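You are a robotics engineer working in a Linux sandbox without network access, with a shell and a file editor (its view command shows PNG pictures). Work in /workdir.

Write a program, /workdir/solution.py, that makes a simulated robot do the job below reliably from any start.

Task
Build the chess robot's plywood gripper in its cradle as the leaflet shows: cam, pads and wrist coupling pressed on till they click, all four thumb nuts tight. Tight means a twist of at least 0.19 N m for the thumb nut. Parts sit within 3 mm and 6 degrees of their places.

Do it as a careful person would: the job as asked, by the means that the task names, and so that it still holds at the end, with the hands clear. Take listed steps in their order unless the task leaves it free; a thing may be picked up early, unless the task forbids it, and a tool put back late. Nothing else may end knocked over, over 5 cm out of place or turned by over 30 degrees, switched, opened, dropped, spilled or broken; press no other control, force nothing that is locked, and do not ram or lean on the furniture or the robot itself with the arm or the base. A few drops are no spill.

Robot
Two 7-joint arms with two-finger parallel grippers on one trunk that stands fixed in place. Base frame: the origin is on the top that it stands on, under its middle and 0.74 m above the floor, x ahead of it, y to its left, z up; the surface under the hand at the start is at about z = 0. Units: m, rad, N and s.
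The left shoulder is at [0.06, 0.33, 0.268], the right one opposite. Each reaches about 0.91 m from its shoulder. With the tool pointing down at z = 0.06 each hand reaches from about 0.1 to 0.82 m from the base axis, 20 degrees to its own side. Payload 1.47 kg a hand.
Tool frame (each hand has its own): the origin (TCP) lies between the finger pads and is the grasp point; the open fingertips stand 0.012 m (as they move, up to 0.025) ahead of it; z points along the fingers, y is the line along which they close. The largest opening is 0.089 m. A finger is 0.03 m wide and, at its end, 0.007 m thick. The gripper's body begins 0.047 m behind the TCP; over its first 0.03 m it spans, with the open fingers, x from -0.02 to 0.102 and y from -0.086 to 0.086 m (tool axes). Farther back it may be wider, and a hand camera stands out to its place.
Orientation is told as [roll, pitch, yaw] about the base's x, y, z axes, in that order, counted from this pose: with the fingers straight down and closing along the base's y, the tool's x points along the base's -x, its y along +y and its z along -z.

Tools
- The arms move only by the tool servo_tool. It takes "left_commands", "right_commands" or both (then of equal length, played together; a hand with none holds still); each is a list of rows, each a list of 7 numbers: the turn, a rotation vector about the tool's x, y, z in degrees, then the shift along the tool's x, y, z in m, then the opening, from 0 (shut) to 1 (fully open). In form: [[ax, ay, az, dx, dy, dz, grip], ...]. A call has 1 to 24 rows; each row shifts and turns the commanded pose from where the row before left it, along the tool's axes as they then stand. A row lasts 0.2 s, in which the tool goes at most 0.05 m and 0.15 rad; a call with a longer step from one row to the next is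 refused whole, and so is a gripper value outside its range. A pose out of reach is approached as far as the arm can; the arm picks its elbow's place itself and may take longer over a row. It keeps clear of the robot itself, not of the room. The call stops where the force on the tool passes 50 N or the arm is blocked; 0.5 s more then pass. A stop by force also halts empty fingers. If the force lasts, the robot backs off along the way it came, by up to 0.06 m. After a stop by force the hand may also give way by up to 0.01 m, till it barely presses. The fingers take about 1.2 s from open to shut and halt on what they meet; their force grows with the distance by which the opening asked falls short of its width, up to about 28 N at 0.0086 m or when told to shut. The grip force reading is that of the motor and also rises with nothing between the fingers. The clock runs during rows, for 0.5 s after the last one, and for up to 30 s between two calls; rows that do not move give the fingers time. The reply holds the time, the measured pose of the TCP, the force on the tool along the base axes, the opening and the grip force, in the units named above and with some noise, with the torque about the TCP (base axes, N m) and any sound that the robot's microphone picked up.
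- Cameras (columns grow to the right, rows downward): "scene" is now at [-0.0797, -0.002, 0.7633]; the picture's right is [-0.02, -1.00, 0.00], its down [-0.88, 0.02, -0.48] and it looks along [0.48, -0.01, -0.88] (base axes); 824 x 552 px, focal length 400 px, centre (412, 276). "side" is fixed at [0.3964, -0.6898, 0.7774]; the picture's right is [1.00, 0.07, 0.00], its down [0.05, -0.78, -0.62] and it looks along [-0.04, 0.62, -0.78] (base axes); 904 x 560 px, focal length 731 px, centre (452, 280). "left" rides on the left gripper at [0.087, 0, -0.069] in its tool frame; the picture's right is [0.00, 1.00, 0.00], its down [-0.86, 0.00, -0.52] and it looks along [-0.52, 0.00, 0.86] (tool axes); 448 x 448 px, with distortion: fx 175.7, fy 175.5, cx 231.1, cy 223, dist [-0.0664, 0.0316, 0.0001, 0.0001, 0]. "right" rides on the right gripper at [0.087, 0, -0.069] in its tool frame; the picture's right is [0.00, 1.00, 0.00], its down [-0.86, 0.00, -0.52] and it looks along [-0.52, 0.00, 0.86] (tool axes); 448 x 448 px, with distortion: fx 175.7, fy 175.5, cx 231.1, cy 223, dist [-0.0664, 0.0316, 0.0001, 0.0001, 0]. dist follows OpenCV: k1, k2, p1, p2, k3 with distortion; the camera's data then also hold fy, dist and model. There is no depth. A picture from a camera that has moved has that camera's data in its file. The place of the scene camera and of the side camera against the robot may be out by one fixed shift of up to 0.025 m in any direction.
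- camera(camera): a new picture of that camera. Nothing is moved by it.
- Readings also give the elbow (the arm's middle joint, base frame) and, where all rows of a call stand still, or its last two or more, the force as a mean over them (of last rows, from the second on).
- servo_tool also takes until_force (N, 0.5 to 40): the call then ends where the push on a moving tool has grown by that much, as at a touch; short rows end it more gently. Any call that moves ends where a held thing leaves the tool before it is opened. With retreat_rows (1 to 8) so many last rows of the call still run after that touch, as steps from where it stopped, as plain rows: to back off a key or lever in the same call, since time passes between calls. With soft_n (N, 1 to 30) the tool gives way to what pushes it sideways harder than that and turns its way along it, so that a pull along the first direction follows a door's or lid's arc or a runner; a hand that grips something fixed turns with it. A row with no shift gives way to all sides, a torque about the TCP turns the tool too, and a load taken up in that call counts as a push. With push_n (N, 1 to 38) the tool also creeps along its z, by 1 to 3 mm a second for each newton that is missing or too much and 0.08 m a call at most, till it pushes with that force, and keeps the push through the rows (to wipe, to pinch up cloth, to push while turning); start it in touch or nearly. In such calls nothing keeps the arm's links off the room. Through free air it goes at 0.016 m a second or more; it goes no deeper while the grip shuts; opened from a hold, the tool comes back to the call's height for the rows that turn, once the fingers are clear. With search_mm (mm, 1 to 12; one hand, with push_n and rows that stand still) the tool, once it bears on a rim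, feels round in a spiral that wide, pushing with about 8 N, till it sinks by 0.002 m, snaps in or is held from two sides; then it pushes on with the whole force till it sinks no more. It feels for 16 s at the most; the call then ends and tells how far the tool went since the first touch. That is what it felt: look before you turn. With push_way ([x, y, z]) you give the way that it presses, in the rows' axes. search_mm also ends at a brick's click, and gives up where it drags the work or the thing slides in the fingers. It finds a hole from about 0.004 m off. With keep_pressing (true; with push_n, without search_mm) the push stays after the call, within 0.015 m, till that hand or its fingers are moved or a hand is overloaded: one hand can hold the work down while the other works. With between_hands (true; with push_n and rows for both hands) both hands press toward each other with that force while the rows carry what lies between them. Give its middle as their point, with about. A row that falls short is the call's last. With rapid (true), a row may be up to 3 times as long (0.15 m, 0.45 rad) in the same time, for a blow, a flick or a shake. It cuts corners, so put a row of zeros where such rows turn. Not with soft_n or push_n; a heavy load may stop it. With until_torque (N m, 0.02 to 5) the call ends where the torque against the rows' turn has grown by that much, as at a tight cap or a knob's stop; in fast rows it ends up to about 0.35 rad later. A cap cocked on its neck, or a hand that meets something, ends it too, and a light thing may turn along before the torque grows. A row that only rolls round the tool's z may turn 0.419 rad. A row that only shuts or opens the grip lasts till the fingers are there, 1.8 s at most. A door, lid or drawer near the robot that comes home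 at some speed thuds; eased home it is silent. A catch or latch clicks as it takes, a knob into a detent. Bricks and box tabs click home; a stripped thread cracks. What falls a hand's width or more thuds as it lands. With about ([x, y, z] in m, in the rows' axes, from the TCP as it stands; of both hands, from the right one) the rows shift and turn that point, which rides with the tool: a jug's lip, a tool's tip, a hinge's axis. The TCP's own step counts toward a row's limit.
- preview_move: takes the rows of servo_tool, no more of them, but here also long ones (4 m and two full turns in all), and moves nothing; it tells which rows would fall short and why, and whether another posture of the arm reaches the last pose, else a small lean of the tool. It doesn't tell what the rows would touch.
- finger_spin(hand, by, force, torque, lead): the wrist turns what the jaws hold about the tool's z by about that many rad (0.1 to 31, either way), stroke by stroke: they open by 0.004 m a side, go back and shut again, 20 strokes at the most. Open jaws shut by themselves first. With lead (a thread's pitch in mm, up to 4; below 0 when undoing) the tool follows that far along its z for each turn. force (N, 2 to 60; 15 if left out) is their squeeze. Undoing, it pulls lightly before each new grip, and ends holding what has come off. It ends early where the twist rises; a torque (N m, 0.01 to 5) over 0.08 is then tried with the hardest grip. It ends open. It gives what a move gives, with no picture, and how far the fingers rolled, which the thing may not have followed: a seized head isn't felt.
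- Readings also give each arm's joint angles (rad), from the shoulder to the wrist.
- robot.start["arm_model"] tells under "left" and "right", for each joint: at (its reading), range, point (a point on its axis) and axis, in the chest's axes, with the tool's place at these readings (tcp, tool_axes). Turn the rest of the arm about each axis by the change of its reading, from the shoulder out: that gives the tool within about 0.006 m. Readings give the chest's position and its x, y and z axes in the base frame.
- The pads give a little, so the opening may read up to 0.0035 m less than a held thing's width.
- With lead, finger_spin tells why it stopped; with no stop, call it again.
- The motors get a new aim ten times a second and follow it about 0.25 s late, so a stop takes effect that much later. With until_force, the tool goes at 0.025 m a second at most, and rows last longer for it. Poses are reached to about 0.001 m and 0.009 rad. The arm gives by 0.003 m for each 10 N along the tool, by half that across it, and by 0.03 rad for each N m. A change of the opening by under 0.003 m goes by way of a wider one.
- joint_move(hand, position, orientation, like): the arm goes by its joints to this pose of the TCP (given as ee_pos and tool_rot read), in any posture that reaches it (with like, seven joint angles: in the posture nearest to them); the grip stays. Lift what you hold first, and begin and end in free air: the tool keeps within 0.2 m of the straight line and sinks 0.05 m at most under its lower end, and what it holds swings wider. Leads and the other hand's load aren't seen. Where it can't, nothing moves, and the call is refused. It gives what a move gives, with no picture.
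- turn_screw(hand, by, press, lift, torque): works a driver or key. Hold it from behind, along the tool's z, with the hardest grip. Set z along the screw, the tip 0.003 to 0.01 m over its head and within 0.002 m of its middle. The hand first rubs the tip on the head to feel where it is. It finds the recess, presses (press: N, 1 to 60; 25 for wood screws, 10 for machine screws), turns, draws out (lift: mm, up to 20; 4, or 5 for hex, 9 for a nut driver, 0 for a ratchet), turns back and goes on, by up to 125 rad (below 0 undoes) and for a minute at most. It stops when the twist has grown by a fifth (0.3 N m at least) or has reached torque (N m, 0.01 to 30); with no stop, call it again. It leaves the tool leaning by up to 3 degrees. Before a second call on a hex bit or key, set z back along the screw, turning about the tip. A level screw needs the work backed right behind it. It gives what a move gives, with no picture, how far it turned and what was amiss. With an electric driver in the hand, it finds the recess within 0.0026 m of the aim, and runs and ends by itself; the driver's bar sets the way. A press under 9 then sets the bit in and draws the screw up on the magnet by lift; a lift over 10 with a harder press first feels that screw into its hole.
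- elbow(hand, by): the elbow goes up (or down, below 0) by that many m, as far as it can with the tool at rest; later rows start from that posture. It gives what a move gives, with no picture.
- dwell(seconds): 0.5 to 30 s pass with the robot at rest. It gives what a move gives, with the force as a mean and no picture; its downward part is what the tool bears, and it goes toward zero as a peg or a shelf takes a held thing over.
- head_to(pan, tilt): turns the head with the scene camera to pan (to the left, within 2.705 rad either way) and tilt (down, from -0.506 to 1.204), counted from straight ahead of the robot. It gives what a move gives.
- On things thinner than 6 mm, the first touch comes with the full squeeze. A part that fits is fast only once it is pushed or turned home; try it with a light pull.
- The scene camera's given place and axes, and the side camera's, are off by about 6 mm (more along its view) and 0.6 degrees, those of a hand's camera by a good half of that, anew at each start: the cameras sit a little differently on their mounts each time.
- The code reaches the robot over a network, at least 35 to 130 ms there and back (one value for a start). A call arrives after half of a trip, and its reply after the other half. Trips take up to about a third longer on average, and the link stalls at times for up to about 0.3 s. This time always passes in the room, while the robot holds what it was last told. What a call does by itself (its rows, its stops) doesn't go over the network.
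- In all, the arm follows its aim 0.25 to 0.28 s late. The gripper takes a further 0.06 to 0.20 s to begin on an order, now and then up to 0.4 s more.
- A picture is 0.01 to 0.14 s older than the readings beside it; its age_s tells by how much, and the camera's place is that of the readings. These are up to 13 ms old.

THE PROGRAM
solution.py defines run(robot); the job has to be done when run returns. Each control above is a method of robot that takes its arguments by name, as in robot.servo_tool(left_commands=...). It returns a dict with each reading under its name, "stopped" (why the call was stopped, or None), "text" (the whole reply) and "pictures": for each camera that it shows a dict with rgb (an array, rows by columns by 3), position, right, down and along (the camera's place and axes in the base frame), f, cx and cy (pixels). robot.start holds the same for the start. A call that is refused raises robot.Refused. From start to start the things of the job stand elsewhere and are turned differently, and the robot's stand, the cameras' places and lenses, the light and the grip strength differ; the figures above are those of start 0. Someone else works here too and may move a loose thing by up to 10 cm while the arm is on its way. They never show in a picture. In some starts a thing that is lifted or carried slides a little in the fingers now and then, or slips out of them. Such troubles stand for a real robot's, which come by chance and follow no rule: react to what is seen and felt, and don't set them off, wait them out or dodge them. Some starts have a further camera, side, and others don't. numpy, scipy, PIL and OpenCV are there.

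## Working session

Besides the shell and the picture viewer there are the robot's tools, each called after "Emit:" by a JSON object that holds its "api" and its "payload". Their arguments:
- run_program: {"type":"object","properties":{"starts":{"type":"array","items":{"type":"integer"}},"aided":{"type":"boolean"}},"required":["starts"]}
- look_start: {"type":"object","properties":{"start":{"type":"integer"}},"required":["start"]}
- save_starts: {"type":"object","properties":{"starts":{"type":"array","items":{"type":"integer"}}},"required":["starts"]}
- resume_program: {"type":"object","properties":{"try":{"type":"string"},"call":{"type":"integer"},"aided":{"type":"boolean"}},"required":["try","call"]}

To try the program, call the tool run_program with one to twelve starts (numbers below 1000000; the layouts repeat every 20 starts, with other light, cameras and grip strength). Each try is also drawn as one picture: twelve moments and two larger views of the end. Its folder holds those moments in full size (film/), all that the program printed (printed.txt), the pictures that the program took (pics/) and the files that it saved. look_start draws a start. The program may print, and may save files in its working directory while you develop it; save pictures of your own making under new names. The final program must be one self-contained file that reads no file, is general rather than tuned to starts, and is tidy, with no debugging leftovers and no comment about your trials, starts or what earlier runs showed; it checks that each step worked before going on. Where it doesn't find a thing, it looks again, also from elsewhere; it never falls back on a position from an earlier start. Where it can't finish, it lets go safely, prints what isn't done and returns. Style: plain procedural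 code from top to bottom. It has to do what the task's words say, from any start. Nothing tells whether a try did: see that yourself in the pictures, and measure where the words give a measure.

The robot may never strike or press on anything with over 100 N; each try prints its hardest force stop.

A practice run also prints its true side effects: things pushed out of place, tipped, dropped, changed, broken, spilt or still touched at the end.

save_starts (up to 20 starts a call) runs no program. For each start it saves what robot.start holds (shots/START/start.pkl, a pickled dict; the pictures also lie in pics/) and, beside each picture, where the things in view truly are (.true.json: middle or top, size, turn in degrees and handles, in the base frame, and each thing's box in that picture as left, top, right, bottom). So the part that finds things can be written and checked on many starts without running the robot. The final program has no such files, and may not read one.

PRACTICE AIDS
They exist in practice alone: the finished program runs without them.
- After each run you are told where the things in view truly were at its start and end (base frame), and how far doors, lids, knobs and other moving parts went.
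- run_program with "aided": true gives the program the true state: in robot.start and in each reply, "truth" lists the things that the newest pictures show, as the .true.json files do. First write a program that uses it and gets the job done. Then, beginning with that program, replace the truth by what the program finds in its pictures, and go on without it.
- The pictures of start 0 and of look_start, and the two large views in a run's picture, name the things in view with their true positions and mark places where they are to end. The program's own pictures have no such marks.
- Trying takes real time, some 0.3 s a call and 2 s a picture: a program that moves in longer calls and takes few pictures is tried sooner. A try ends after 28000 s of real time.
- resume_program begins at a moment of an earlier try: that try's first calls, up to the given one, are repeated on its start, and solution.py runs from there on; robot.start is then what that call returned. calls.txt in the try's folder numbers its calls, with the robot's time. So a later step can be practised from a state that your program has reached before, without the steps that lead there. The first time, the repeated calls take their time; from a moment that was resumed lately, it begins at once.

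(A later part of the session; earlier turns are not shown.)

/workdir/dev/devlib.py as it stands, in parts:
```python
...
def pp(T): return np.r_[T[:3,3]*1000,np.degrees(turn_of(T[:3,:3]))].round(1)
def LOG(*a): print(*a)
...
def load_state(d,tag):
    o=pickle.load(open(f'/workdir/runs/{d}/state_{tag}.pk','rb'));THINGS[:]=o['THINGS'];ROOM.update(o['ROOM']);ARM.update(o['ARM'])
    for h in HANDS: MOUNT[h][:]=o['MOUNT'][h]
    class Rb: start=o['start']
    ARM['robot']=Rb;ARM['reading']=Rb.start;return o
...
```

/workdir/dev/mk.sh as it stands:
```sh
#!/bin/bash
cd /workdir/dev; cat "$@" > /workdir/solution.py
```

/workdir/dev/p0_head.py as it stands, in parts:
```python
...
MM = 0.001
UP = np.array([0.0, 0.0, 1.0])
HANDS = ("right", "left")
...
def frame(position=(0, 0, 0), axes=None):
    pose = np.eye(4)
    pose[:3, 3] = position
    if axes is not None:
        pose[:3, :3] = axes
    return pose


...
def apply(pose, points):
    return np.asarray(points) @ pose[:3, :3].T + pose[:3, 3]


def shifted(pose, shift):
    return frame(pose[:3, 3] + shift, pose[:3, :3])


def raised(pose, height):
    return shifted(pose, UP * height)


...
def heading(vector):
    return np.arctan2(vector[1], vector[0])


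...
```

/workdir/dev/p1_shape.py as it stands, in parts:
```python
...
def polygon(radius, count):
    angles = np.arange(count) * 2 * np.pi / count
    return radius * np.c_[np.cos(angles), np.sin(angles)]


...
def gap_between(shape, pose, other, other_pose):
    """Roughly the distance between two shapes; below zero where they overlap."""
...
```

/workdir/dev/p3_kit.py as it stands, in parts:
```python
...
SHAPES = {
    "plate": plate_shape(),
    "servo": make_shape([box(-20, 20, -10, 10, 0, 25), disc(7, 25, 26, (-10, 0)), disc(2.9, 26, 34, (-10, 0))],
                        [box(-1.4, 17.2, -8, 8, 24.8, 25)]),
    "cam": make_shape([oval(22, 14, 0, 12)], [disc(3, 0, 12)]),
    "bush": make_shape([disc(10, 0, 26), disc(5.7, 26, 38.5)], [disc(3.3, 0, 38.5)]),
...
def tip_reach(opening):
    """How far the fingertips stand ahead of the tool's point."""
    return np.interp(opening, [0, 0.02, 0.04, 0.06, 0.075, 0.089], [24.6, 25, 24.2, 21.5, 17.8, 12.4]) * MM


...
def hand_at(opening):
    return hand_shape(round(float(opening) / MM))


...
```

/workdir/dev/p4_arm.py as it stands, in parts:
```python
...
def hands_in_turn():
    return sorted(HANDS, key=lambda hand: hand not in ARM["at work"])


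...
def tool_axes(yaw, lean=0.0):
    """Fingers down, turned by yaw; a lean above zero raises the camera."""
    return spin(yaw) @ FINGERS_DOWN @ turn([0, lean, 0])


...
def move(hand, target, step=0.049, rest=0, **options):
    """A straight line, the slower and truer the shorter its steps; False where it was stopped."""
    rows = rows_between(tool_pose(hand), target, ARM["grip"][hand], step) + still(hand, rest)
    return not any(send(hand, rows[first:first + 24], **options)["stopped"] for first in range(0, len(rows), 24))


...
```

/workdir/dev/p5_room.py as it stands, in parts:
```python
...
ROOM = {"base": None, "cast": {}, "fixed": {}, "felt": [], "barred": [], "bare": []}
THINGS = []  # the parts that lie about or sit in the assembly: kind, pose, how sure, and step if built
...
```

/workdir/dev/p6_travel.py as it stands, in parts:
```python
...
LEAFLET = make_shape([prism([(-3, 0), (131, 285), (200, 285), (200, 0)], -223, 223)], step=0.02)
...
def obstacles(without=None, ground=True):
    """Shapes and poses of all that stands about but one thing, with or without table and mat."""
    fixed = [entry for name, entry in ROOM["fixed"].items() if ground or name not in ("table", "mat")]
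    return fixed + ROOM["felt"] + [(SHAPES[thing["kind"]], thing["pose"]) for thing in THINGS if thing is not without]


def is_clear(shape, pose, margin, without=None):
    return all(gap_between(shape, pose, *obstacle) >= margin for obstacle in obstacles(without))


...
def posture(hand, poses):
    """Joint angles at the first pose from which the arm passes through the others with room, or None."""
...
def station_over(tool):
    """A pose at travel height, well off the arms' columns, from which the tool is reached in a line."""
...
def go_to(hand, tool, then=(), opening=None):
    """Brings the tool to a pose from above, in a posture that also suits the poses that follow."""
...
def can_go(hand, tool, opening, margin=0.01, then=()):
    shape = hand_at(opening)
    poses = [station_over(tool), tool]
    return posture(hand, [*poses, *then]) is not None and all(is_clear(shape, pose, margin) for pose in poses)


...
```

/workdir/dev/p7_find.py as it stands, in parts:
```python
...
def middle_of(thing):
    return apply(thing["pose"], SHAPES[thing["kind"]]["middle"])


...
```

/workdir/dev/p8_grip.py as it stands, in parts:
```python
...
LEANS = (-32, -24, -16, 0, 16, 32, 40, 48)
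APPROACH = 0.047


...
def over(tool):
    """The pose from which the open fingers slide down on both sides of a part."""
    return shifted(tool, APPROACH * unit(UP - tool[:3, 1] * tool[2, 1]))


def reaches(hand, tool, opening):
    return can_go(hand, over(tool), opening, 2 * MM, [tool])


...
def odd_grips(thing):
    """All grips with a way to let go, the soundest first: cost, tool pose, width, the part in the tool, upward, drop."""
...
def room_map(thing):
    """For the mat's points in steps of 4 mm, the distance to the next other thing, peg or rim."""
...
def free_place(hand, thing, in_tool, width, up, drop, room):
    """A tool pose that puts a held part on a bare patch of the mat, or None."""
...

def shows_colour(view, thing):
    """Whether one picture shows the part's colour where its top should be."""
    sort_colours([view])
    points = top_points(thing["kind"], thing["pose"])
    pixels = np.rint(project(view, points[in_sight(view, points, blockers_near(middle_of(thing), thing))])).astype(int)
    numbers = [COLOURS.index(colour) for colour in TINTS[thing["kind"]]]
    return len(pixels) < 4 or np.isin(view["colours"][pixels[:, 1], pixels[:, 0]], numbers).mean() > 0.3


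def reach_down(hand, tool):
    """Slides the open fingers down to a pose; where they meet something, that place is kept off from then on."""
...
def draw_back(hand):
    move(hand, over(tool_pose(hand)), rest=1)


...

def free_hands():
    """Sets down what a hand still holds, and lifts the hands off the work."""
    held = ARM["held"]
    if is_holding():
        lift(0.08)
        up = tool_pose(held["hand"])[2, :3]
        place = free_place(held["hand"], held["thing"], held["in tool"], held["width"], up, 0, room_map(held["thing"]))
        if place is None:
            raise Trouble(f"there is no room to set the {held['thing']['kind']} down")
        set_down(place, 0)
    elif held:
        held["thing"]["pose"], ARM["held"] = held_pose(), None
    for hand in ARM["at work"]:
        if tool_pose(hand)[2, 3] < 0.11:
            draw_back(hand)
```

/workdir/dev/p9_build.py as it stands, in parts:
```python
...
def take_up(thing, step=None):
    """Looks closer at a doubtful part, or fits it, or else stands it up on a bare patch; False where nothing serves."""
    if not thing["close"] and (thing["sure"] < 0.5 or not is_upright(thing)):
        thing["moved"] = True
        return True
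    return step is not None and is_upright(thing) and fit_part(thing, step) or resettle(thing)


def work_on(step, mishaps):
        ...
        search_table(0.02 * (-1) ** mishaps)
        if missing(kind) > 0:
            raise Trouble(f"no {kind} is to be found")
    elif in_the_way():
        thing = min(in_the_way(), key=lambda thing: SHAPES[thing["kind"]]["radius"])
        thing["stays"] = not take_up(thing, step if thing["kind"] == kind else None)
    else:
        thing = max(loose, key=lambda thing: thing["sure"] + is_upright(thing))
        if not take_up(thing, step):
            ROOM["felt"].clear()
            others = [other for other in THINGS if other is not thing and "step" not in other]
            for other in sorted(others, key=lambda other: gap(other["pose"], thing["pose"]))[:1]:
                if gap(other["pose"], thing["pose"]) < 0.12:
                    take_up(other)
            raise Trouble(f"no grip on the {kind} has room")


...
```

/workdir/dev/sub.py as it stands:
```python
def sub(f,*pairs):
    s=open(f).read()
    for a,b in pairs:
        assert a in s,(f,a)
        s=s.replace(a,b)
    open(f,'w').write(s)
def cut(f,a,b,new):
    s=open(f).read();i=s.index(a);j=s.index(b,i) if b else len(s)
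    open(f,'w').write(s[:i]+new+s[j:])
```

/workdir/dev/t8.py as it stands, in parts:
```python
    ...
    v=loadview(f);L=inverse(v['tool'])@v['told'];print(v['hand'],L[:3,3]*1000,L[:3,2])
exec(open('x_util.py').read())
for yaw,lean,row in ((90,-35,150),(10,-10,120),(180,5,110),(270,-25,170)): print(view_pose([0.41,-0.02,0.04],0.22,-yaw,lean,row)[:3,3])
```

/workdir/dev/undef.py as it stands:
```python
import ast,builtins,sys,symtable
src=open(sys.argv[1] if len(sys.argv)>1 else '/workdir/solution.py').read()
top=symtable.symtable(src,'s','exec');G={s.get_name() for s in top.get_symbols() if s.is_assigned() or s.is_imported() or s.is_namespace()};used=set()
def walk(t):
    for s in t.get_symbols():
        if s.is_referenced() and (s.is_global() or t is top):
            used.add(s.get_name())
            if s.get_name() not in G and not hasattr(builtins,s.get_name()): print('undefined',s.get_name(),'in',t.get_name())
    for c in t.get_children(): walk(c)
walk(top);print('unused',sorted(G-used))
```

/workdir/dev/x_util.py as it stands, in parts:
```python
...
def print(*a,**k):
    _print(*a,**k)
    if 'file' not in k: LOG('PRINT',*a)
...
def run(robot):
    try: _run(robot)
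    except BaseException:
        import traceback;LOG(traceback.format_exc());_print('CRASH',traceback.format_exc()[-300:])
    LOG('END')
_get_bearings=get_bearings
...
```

View /tmp/m.png

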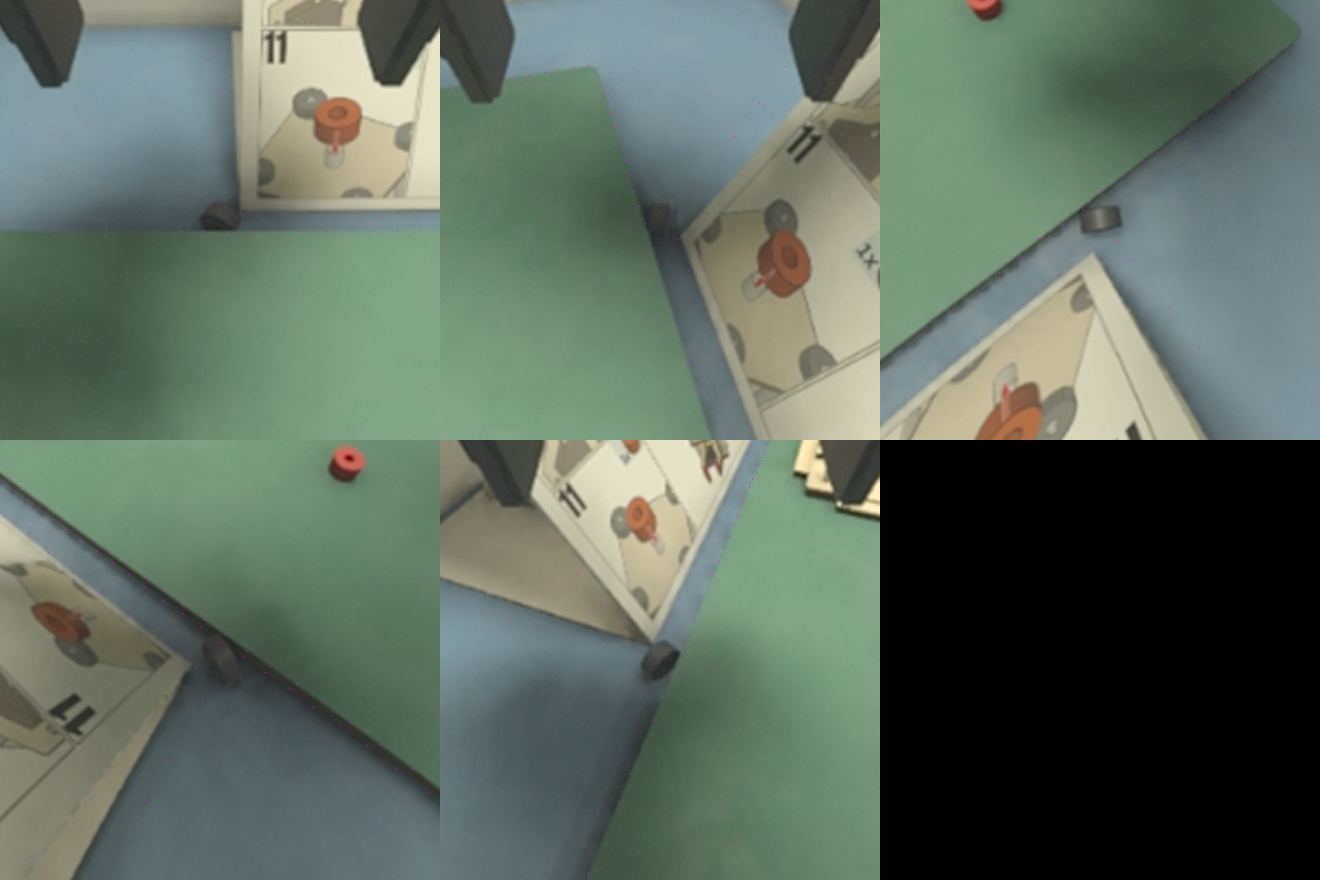

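```bash
cd /workdir/dev; export OMP_NUM_THREADS=1; cat > t56.py <<'EOF'
from devlib import *
import devlib
devlib.LOG=lambda *a:None
load_state('029_start43','024');ROOM['fixed']['leaflet']=(LEAFLET,ROOM['fixed']['leaflet'][1]);k='collar'
th=[t for t in THINGS if t['kind']==k and 'step' not in t][-1]
names=list(ROOM['fixed'])+['felt']*len(ROOM['felt'])+[t['kind'] for t in THINGS if t is not th]
G=odd_grips(th);room=room_map(th)
for c,tool,w,it,up,drop in G:
    o=w+7*MM
    g=np.array([gap_between(hand_at(o),raised(tool,2*MM),*ob) for ob in obstacles(th)])
    if g.min()>-0.001:
        print(round(c,1),names[g.argmin()],round(g.min()*1000,1),'self',round(1000*gap_between(hand_at(o),tool,SHAPES[k],th['pose']),1),'over',is_clear(hand_at(o),over(tool),2*MM),[posture(h,[station_over(over(tool)),over(tool),tool]) is not None for h in HANDS],[reaches(h,tool,o) for h in HANDS],[free_place(h,th,it,w,up,drop,room) is not None for h in HANDS],apply(it,SHAPES[k]['middle'])*1000)
EOF
python3 t56.py
```

```text
47.5 mat -0.8 self 3.4 over True [False, True] [False, True] [True, True] [-9.0888 -0.     30.762 ]
47.5 mat -0.8 self 3.4 over True [False, True] [False, True] [True, True] [-9.0888 -0.     30.762 ]
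```

```bash
cd /workdir/dev; export OMP_NUM_THREADS=1; python3 - <<'EOF'
from sub import *
sub('p8_grip.py',
("APPROACH = 0.047","APPROACH = 0.047\nNUDGE = 0.04"),
('''def shows_colour(view, thing):''','''def nudges(thing):
    """Strokes of the shut fingers that push a part toward open space, the best first: first pose and shift."""
    shape, middle, options = SHAPES[thing["kind"]], middle_of(thing), []
    points = apply(thing["pose"], shape["point"]) - middle * [1, 1, 0]
    heights = np.linspace(points[:, 2].min() + 4 * MM, points[:, 2].max() - 3 * MM, 4)
    for way in np.c_[polygon(1, 24), np.zeros(24)]:
        path, side = [shifted(thing["pose"], way * NUDGE * share + UP * 2 * MM) for share in (0.2, 0.5, 1)], np.cross(UP, way)
        if all(is_clear(shape, pose, -MM, thing) for pose in path):
            room = min(0.04, *(gap_between(shape, path[-1], *obstacle) for obstacle in obstacles(thing, False)))
            rear = np.min(points[np.abs(points @ side) < 0.02] @ way)
            for quarter, aside, height in itertools.product(range(4), (0, 5 * MM, -5 * MM), heights):
                spot = middle + way * (rear - (18, 10)[quarter % 2] * MM) + side * aside
                tool = frame([*spot[:2], height + tip_reach(0)], tool_axes(heading(way) + quarter * np.pi / 2))
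                options.append((room - 0.3 * (height + abs(aside)), tool, way * NUDGE))
    return [option[1:] for option in sorted(options, key=lambda option: -option[0])]


def shows_colour(view, thing):'''),
('''def free_hands():''','''def nudge(thing):
    """Pushes a part that no grip can get at a little way; False where there is no room for that either."""
    for tool, stroke in nudges(thing):
        if all(is_clear(hand_at(0), shifted(tool, stroke * share), 1.2 * MM, thing) for share in (0, 0.5, 1)):
            for hand in hands_in_turn():
                if can_go(hand, over(tool), 0, 2 * MM, [tool, shifted(tool, stroke)]):
                    LOG("nudge", thing["kind"], hand, pp(thing["pose"]), pp(tool), stroke)
                    thing["moved"] = True
                    go_to(hand, over(tool), [tool], 0)
                    reach_down(hand, tool)
                    move(hand, shifted(tool, stroke), 3 * MM, until_force=4)
                    draw_back(hand)
                    return True
    return False


def free_hands():'''))
sub('p9_build.py',
('''        if not take_up(thing, step):
            ROOM["felt"].clear()''','''        if not take_up(thing, step) and not nudge(thing):
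            ROOM["felt"].clear()'''))
sub('x_util.py',("    LOG('END')","    import resource;LOG('END',resource.getrusage(resource.RUSAGE_SELF).ru_maxrss//1024)"))
EOF
cat > t57.py <<'EOF'
from devlib import *
import devlib
load_state('029_start43','024');ROOM['fixed']['leaflet']=(LEAFLET,ROOM['fixed']['leaflet'][1]);k='collar'
th=[t for t in THINGS if t['kind']==k and 'step' not in t][-1]
def stop(*a,**k): raise KeyError
devlib.go_to=stop
t0=time.time()
try: print(nudge(th))
except KeyError: pass
print(time.time()-t0,len(nudges(th)))
EOF
python3 t57.py
```

```text
nudge collar right [527.8 198.7   8.7  93.   30.9  71.6] [521.7 178.2  40.3  23.5 178.5   0. ] [0.0104 0.0386 0.    ]
0.8512225151062012 240
```

```bash
cd /workdir/dev; ./mk.sh p[0-9]*.py x_util.py; python3 undef.py; wc -l p[0-9]*.py x_util.py
```

```text
unused ['begin', 'st']
  100 p0_head.py
  111 p1_shape.py
  135 p2_fit.py
   86 p3_kit.py
  153 p4_arm.py
  148 p5_room.py
  221 p6_travel.py
  306 p7_find.py
  317 p8_grip.py
  415 p9_build.py
   72 x_util.py
 2064 total
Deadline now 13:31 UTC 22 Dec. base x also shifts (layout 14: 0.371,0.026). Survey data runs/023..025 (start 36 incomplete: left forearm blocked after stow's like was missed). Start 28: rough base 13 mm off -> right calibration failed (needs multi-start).
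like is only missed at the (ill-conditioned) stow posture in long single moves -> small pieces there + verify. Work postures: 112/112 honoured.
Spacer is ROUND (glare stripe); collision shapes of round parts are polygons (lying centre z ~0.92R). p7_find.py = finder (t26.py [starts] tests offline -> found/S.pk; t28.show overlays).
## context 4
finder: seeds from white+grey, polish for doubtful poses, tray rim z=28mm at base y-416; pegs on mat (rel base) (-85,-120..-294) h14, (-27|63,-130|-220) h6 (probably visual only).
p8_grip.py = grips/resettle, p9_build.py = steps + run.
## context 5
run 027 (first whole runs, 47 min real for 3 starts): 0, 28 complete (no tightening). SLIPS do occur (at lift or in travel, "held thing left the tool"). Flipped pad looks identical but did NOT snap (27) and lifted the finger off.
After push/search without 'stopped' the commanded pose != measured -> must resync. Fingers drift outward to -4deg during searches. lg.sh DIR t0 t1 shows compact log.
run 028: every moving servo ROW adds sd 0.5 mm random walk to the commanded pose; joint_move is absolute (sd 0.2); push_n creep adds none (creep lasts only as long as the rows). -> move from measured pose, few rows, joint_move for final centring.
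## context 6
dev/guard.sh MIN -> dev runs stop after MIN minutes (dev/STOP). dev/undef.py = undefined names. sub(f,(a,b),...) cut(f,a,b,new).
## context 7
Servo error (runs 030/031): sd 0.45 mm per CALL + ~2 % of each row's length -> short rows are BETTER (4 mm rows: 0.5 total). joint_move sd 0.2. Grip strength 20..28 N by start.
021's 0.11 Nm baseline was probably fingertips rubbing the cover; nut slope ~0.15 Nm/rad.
```

```bash
cd /workdir/dev; cat p9_build.py
```

```text
# ---------------------------------------------------------------- the assembly

STEPS = [  # the leaflet's order: kind, what it sits on, seat (mm), height over the seat at which it meets its pin (mm)
    ("plate", None, (0, 0, 0), 0),
    ("servo", "plate", (30, 0, 9), 6),
    ("cam", "servo", (*SHAFT, 35.5), 8),
    *(("bush", "plate", (*at, 9), 47) for at in PIVOTS),
    ("left finger", "plate", (*PIVOTS[0], 35), 21),
    ("right finger", "plate", (*PIVOTS[1], 35), 21),
    *(("collar", "plate", (*at, 47.5), 8.5) for at in PIVOTS),
    ("pad", "left finger", (*np.add(PIVOTS[0], FINGER_TIP), 47), 11),
    ("pad", "right finger", (*np.add(PIVOTS[1], FINGER_TIP), 47), 11),
    *(("spacer", "plate", (*at, 9), 69.5) for at in STUDS),
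    ("cover", "plate", (0, 0, 58), 20),
    *(("nut", "plate", (*at, 70), 8.5) for at in STUDS),
    ("coupling", "cover", (0, 0, 65), 16),
]
SEATED = np.array([0.6 * MM, 0.6 * MM, 0.1 * MM, 1e-5, 1e-5, 0.01])  # how freely a fit may shift and turn a built part
SWINGS = sorted(range(-10, 11, 2), key=abs)  # degrees by which a finger may have swung on its bush
NECK = 12.5 * MM  # the height over its seat at which a finger meets its bush
DABS = np.vstack([np.zeros((2, 2)), polygon(0.7, 6), polygon(1.3, 12), polygon(1.9, 16)]) * MM
THREAD = 6 * MM  # a nut's way from the thread's start to the cover
PITCH = 1 * MM
STROKE, PULL = 5.5, 0.3  # the wrist's whole turn, and a short one
TIGHT = 0.21  # the twist asked for, with an allowance for the reading's noise
DOUBTS = []  # what could not be made sure of


def get_bearings():
    """Finds the cradle, calibrates both hand cameras on it and finds all parts."""
    place_room(find_mat())
    place_leaflet(ROOM["base"] @ frame([0.11, 0, -MAT_TOP]))
    views = []
    for hand in HANDS:
        close, wide = calibration_views(hand), survey_views(hand)
        place_room(calibrate(close + wide[:6:5], ROOM["base"]))
        learn_colours(hand, wide)
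        views += close + wide
    sort_colours(views)
    place_leaflet(find_leaflet(views))
    find_parts(views)


def built_parts():
    return sorted((thing for thing in THINGS if "step" in thing), key=lambda thing: thing["step"])


def built(kind):
    return next(thing for thing in built_parts() if thing["kind"] == kind)


def steps_left():
    return sorted(set(range(len(STEPS))) - {thing["step"] for thing in built_parts() if not thing.get("slack")})


def refit_built(thing, views):
    """Finds a built part within its play; a finger may have swung, and its pad with it."""
    offsets = [frame()]
    if "finger" in thing["kind"]:
        offsets = [frame(axes=spin(angle)) for angle in np.radians(SWINGS)]
    if thing["kind"] == "pad":
        offsets = [frame([0, FINGER_TIP[0] * angle * MM, 0]) for angle in np.radians(SWINGS)]
    if len(offsets) > 1:
        thing["pose"] = thing["seat"]
    return refit(thing, views, SEATED, offsets)


def seat_as_seen(step, seat, view):
    """The seat as the part that carries it stands now."""
    carrier = built(STEPS[step][1])
    refit_built(carrier, [view])
    return carrier["pose"] @ inverse(carrier["seat"]) @ seat


def look_at_hold():
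    """Finds the held part between the fingers, in which it may have slid."""
    check_hold()
    held, view = ARM["held"], take_view(ARM["held"]["hand"])
    thing = held["thing"]
    thing["pose"] = camera_pose(view) @ inverse(held["camera"]) @ held["in tool"]
    play = {"cam": 0.07, "left finger": 0.02, "right finger": 0.02}.get(thing["kind"], 0.005)
    skews = [frame(axes=spin(angle)) for angle in (0, play, -play)]
    firm = refit(thing, [view], [0.6 * MM, 0.6 * MM, 0.1 * MM, 1e-3, 1e-3, play], skews)
    pose, to_tool = thing["pose"], inverse(view["tool"]) @ thing["pose"]
    slides = [inverse(to_tool) @ frame([x * MM, 0, z * MM], turn([0, pitch, 0])) @ to_tool
              for x, z, pitch in ((0, 0, 0), (4, 0, 0), (-4, 0, 0), (0, 4, 0), (0, 0, 0.15), (0, 0, -0.15))]
    if refit(thing, [view], [2 * MM, 2 * MM, 2 * MM, 0.05, 0.05, 0.05], slides) < firm + 0.15:
        thing["pose"] = pose
    held.update({"in tool": inverse(view["tool"]) @ thing["pose"], "camera": inverse(view["tool"]) @ camera_pose(view)})
    return view


def height_over(seat):
    return held_pose()[2, 3] - seat[2, 3]


def sink(seat, height, step, force=3):
    """Lowers the held part in such steps to a height over its seat; False where it met something."""
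    unhindered = move_up(ARM["held"]["hand"], height - height_over(seat), step=step, until_force=force)
    check_hold()
    return unhindered


def dab_on(seat):
    """Feels for the bush with light dabs ever farther out, as a finger tips in the jaws when pressed on the rim."""
    hand, level = ARM["held"]["hand"], NECK + MM
    tool = seat @ inverse(ARM["held"]["in tool"])
    for offset in DABS:
        for height in (level + 1.2 * MM, level - 1.2 * MM):
            move_exactly(hand, shifted(tool, [*offset, height]))
        LOG("dab", round(level / MM, 1), pp(inverse(seat) @ held_pose())[:3], reading(hand, "contact_force"))
        if height_over(seat) < level - 0.7 * MM:
            if sink(seat, NECK - 3.5 * MM, 0.4 * MM, 2):
                return True
            level = height_over(seat)
    return False


def twist_off(finger):
    """Draws a pad that has not clicked off its pin, turning it to and fro so that the finger stays down."""
    hand = ARM["held"]["hand"]
    grip, axis = ARM["grip"][hand], ARM["held"]["in tool"][:3, 3].tolist()
    for _ in range(4):
        let_in = tool_pose(hand)
        set_opening(hand, ARM["held"]["width"] + 6 * MM)
        move_exactly(hand, let_in)
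        set_opening(hand, 0)
        for _ in range(2):
            send(hand, [[0, 0, 7 * way, 0, 0, -0.4 * MM, grip] for way in [1, 1, -1, -1, -1, -1, 1, 1] * 2], about=axis)
        view = look_at_hold()
        lying = refit_built(finger, [view])
        LOG("twisted off", lying, truths("pad"), truths("finger"))
        if lying > 0.45:
            return
        move(hand, raised(let_in, -2 * MM), until_force=4)


def set_on(step, seat):
    """Sets the held part on its pin and pushes it home, or a nut down to its thread."""
    held = ARM["held"]
    hand, kind, rim = held["hand"], held["thing"]["kind"], STEPS[step][3] * MM
    go_to(hand, raised(seat, rim + 7 * MM) @ inverse(held["in tool"]), [seat @ inverse(held["in tool"])])
    built("plate")["moved"] = True
    for width in (3, 3, 5):
        view = look_at_hold()
        goal, to_tool = seat_as_seen(step, seat, view), inverse(held["in tool"])
        if tilt_of(goal @ to_tool @ frame(axes=FINGERS_DOWN)) > 0.1:
            raise Trouble(f"the {kind} has turned in the fingers")
        move_exactly(hand, raised(goal, rim + 2.5 * MM) @ to_tool)
        LOG("centred", pp(inverse(goal) @ held_pose()))
        ARM["clicked"] = False
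        if "finger" in kind:
            if sink(goal, NECK + 3 * MM, 2 * MM) and dab_on(goal):
                sink(goal, -2 * MM, 1.5 * MM)
        elif sink(goal, rim - 2.5 * MM, 0.7 * MM):
            sink(goal, -3 * MM, 3.5 * MM, 4)
        LOG("touched", pp(inverse(goal) @ held_pose()))
        if height_over(goal) > 2.5 * MM and not ARM["clicked"] and "finger" not in kind:
            push(hand, 9, search_mm=width)
            LOG("searched", pp(inverse(goal) @ held_pose()))
        if kind in CLICKING and (ARM["clicked"] or height_over(goal) < rim - 3 * MM):
            for force in (10, 15, 20):
                push(hand, force)
                LOG("pressed", pp(inverse(goal) @ held_pose()))
                if ARM["clicked"]:
                    return
        elif 1.2 * MM < height_over(goal) < min(rim, NECK) - 3.5 * MM:
            push(hand, 6)
            LOG("homed", pp(inverse(goal) @ held_pose()))
        if height_over(goal) < 2.5 * MM:
            if kind not in CLICKING:
                return
            if gap_xy(seat_as_seen(step, seat, look_at_hold()), held_pose()) < 3.5 * MM:
                if kind == "pad":
                    twist_off(built(STEPS[step][1]))
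                held["in tool"] = turned_over(kind, held["in tool"])
                raise Trouble(f"the {kind} does not click this way up")
        lift(rim + 7 * MM - height_over(goal))
    raise Trouble(f"the {kind} does not go on")


def look_back(hand, thing):
    """Lifts the hand off a part that has been fitted; unless the part shows on its seat, the work is to be checked."""
    thing["pose"] = thing["seat"]
    draw_back(hand)
    built("plate")["moved"] = refit_built(thing, [take_view(hand)]) < 0.35
    LOG("truth", truths(thing["kind"]), truths("finger") + truths("pad") if thing["step"] > 5 else "")


def roll(hand, angle, pitch=0.0, **options):
    """Turns the tool about its own axis, following a thread of this pitch; tells how far it turned."""
    count, start = int(abs(angle) / 0.4) + 1, reading(hand, "joint angles")[6]
    row = [0, 0, np.degrees(angle / count), 0, 0, pitch * angle / count / (2 * np.pi), ARM["grip"][hand]]
    send(hand, [row] * count, **options)
    return abs(reading(hand, "joint angles")[6] - start)


def is_tight(twists):
    return len(twists) >= 8 and np.sum(np.greater(twists, TIGHT)) >= 4


def wrench(hand, twists):
    """One stroke with the hardest grip: fast till the nut resists, then in short pulls, noting the twist of each."""
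    set_opening(hand, 0)
    LOG("gripped", reading(hand, "opening"), reading(hand, "grip_force"), reading(hand, "contact_force"), nut_yaw(hand))
    left = STROKE - roll(hand, STROKE, PITCH, until_torque=0.12)
    LOG("ran", round(STROKE - left, 2), reading(hand, "moment")[2], nut_yaw(hand))
    while left > PULL and not is_tight(twists):
        roll(hand, PULL)
        left, twist = left - PULL, reading(hand, "moment")[2]
        LOG("pull", twist, nut_yaw(hand), reading(hand, "opening"), reading(hand, "contact_force"))
        if twists or twist > 0.12:
            twists.append(twist)


def tighten(nut):
    """Runs a nut down its thread with a light grip, then turns it on till the wrist has felt it tight several times."""
    width, twists = FITTING["nut"][2] * MM, []
    over_stud = nut["pose"][:3, 3] * [1, 1, 0] + UP * (nut["seat"][2, 3] - 0.5 * MM + tip_reach(width))
    hand, tool = nut["slack"], frame(over_stud, tool_pose(nut["slack"])[:3, :3])
    if gap(tool_pose(hand), tool) > 0.07:
        tool = frame(over_stud, tool_axes(0))
        go_to(hand, over(tool), [tool])
    set_opening(hand, width + 9 * MM)
    reach_down(hand, tool)
    way = -np.sign(forward(hand, reading(hand, "joint angles"))[2][6, 2])
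    for _ in range(14):
        roll(hand, -STROKE / 2 - way * reading(hand, "joint angles")[6])
        move_exactly(hand, frame(over_stud, tool_axes(heading(tool_pose(hand)[:3, 1]) - np.pi / 2)))
        lower = raised(nut["pose"], -STROKE / (2 * np.pi) * PITCH)
        if lower[2, 3] > nut["seat"][2, 3] - THREAD:
            set_opening(hand, width - 3.5 * MM)
            roll(hand, STROKE, PITCH)
            nut["pose"] = lower
        else:
            wrench(hand, twists)
        set_opening(hand, width + 9 * MM)
        if is_tight(twists) or len(twists) > 40:
            if not is_tight(twists):
                DOUBTS.append(f"the fingers slip on a nut at about {max(twists):.2f} N m")
            nut.update(slack=None, seat=raised(nut["seat"], -THREAD))
            return look_back(hand, nut)
    raise Trouble("a nut does not get tight")


def fit_part(thing, step):
    """Carries an upright part to its seat and fits it; False where the hand cannot do that from where it lies."""
    kind = thing["kind"]
    seat = ROOM["base"] @ frame(np.multiply(STEPS[step][2], MM))
    plan = plan_fitting(thing, seat)
    if plan is None:
        return False
    hand, grip, spare, turned = plan
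    LOG("fit", kind, hand, "part", pp(thing["pose"]), "tool", pp(thing["pose"] @ grip), "seat tool", pp(turned @ grip), spare)
    pick(hand, thing, grip, FITTING[kind][2] * MM, spare)
    lift()
    set_on(step, turned)
    let_go({"nut": 9, "left finger": 4, "right finger": 4}.get(kind, 7) * MM)
    ROOM["felt"].clear()
    thing.update(step=step, seat=seat if kind in ROUND else turned, sure=1.0, moved=False, slack=kind == "nut" and hand)
    look_back(hand, thing)
    if kind in ("pad", "coupling") and not any(STEPS[later][0] == kind for later in steps_left()):
        built("plate")["jostled"] = True
    return True


def check_work():
    """Looks the assembly over.  A part that is not seen on its seat is sought, and if found is to be fitted again."""
    plate = built("plate")
    views = views_round(middle_of(plate), 0.21)
    for thing in built_parts():
        score, blockers = refit_built(thing, views), blockers_near(middle_of(thing), thing)
        in_view = sum(len(visible_edges(SHAPES[thing["kind"]], thing["pose"], view, blockers)) for view in views)
        LOG("checked", thing["kind"], round(score, 2), in_view)
        if score < 0.3 and in_view > 100 and thing is not plate:
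            thing.update(pose=thing["seat"], sure=0.44)
    find_parts(views, middle_of(plate))
    if any(thing["sure"] < 1 for thing in built_parts()):
        search_table(0.0)
    for thing in built_parts():
        thing.update(sure=1.0, moved=False)


def draw_straight(hand, pad, place):
    """Takes hold of a pad where it stands and draws it to its place."""
    _, tip, width, _ = FITTING["pad"]
    grips = [frame([0, 0, tip * MM + tip_reach(width * MM)], tool_axes(yaw)) for yaw in (0, 0.7, -0.7, 1.5)]
    grip = max(grips, key=lambda grip: min(clearance(pad["pose"] @ grip, (width + 10) * MM, pad), 2 * MM))
    go_to(hand, raised(pad["pose"] @ grip, 0.016), [pad["pose"] @ grip], (width + 10) * MM)
    reach_down(hand, pad["pose"] @ grip)
    set_opening(hand, (width - 3.5) * MM)
    move_exactly(hand, place @ grip)
    set_opening(hand, (width + 8) * MM)
    pad["pose"] = place
    draw_back(hand)


def straighten_fingers():
    """Looks whether the fingers have swung aside on their bushes, and draws them back by their pads."""
    hand, plate = hands_in_turn()[0], built("plate")
    pads = [thing for thing in built_parts() if thing["kind"] == "pad"]
    for _ in range(3):
        views = views_from(hand, [viewpoint(apply(plate["pose"], [-0.09, 0, 0.05]), 0.17, 0, 0, 170)])
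        for thing in (plate, *pads):
            refit_built(thing, views)
        places = [(pad, plate["pose"] @ inverse(plate["seat"]) @ pad["seat"]) for pad in pads]
        crooked = [(pad, place) for pad, place in places if abs((inverse(place) @ pad["pose"])[1, 3]) > 1.6 * MM]
        LOG("pads", [pp(inverse(place) @ pad["pose"])[:2] for pad, place in places], truths("pad"))
        if not crooked:
            return
        for pad, place in crooked:
            draw_straight(hand, pad, place)
    if not steps_left():
        DOUBTS.append("its fingers may not be straight")


def press_again():
    """Presses with shut fingers on each clicking part that lies open, since one of them has popped."""
    hand, ARM["popped"] = hands_in_turn()[0], False
    for thing in built_parts():
        tool = frame(apply(thing["pose"], 2 * SHAPES[thing["kind"]]["middle"]) + UP * tip_reach(0), tool_axes(0))
        if thing["kind"] in CLICKING and is_clear(hand_at(0), raised(tool, 0.01), 2 * MM, thing):
            go_to(hand, raised(tool, 0.01), [tool], 0)
            move(hand, raised(tool, -3 * MM), MM, until_force=3)
            push(hand, 15)
            draw_back(hand)


def in_the_way():
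    """Loose parts so near the cradle that the growing assembly would shut them in."""
    return [thing for thing in THINGS if "step" not in thing and thing["kind"] != "cover" and not thing.get("stays")
            and gap_between(WORK_ZONE, ROOM["base"], SHAPES[thing["kind"]], thing["pose"]) < 0]


def take_up(thing, step=None):
    """Looks closer at a doubtful part, or fits it, or else stands it up on a bare patch; False where nothing serves."""
    if not thing["close"] and (thing["sure"] < 0.5 or not is_upright(thing)):
        thing["moved"] = True
        return True
    return step is not None and is_upright(thing) and fit_part(thing, step) or resettle(thing)


def work_on(step, mishaps):
    """Does the next thing that a step of the leaflet needs."""
    free_hands()
    kind, plate = STEPS[step][0], built("plate")
    moved = [thing for thing in THINGS if thing.get("moved") and "step" not in thing]
    loose = [thing for thing in THINGS if thing["kind"] == kind and "step" not in thing]
    slack = [thing for thing in THINGS if thing.get("slack")]
    if moved:
        look_round(moved[0])
    elif plate.get("moved"):
        check_work()
    elif plate.get("jostled") or ARM["popped"]:
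        straighten_fingers()
        if ARM["popped"]:
            press_again()
        plate.update(jostled=False, moved=not steps_left())
    elif slack:
        tighten(slack[0])
    elif not loose:
        search_table(0.02 * (-1) ** mishaps)
        if missing(kind) > 0:
            raise Trouble(f"no {kind} is to be found")
    elif in_the_way():
        thing = min(in_the_way(), key=lambda thing: SHAPES[thing["kind"]]["radius"])
        thing["stays"] = not take_up(thing, step if thing["kind"] == kind else None)
    else:
        thing = max(loose, key=lambda thing: thing["sure"] + is_upright(thing))
        if not take_up(thing, step) and not nudge(thing):
            ROOM["felt"].clear()
            others = [other for other in THINGS if other is not thing and "step" not in other]
            for other in sorted(others, key=lambda other: gap(other["pose"], thing["pose"]))[:1]:
                if gap(other["pose"], thing["pose"]) < 0.12:
                    take_up(other)
            raise Trouble(f"no grip on the {kind} has room")


def assemble():
    """Works through the leaflet, trying anew after each mishap."""
    rounds, mishaps = np.zeros((2, len(STEPS)), int)
    while steps_left() or built("plate").get("jostled") or built("plate").get("moved") or ARM["popped"]:
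        step = min(steps_left(), default=0)
        rounds[step] += 1
        if rounds[step] > 40 or mishaps[step] > 8:
            raise Trouble(f"the {STEPS[step][0]} could not be fitted" if step else "the pads are not straight")
        try:
            work_on(step, mishaps[step])
        except (Trouble, ARM["robot"].Refused) as trouble:
            mishaps[step] += 1
            print(f"Trying again, as {trouble}.")


def withdraw():
    """Lets go of anything still held and lifts the hands clear."""
    try:
        free_hands()
        for hand in ARM["at work"]:
            rise(hand)
    except (Trouble, ARM["robot"].Refused) as trouble:
        print(f"The hands are not clear, as {trouble}.")


def run(robot):
    ARM["robot"] = robot
    note(robot.start)
    for hand in HANDS:
        ARM["grip"][hand] = min(1.0, float(reading(hand, "opening")) / (WIDEST - MM))
    try:
        get_bearings()
        assemble()
        print("The gripper is built" + "".join(f", but {doubt}" for doubt in DOUBTS) + ".")
    except (Trouble, robot.Refused) as trouble:
        print(f"Stopped, as {trouble}.  Not done: {', '.join(STEPS[step][0] for step in steps_left())}.")
    withdraw()
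```

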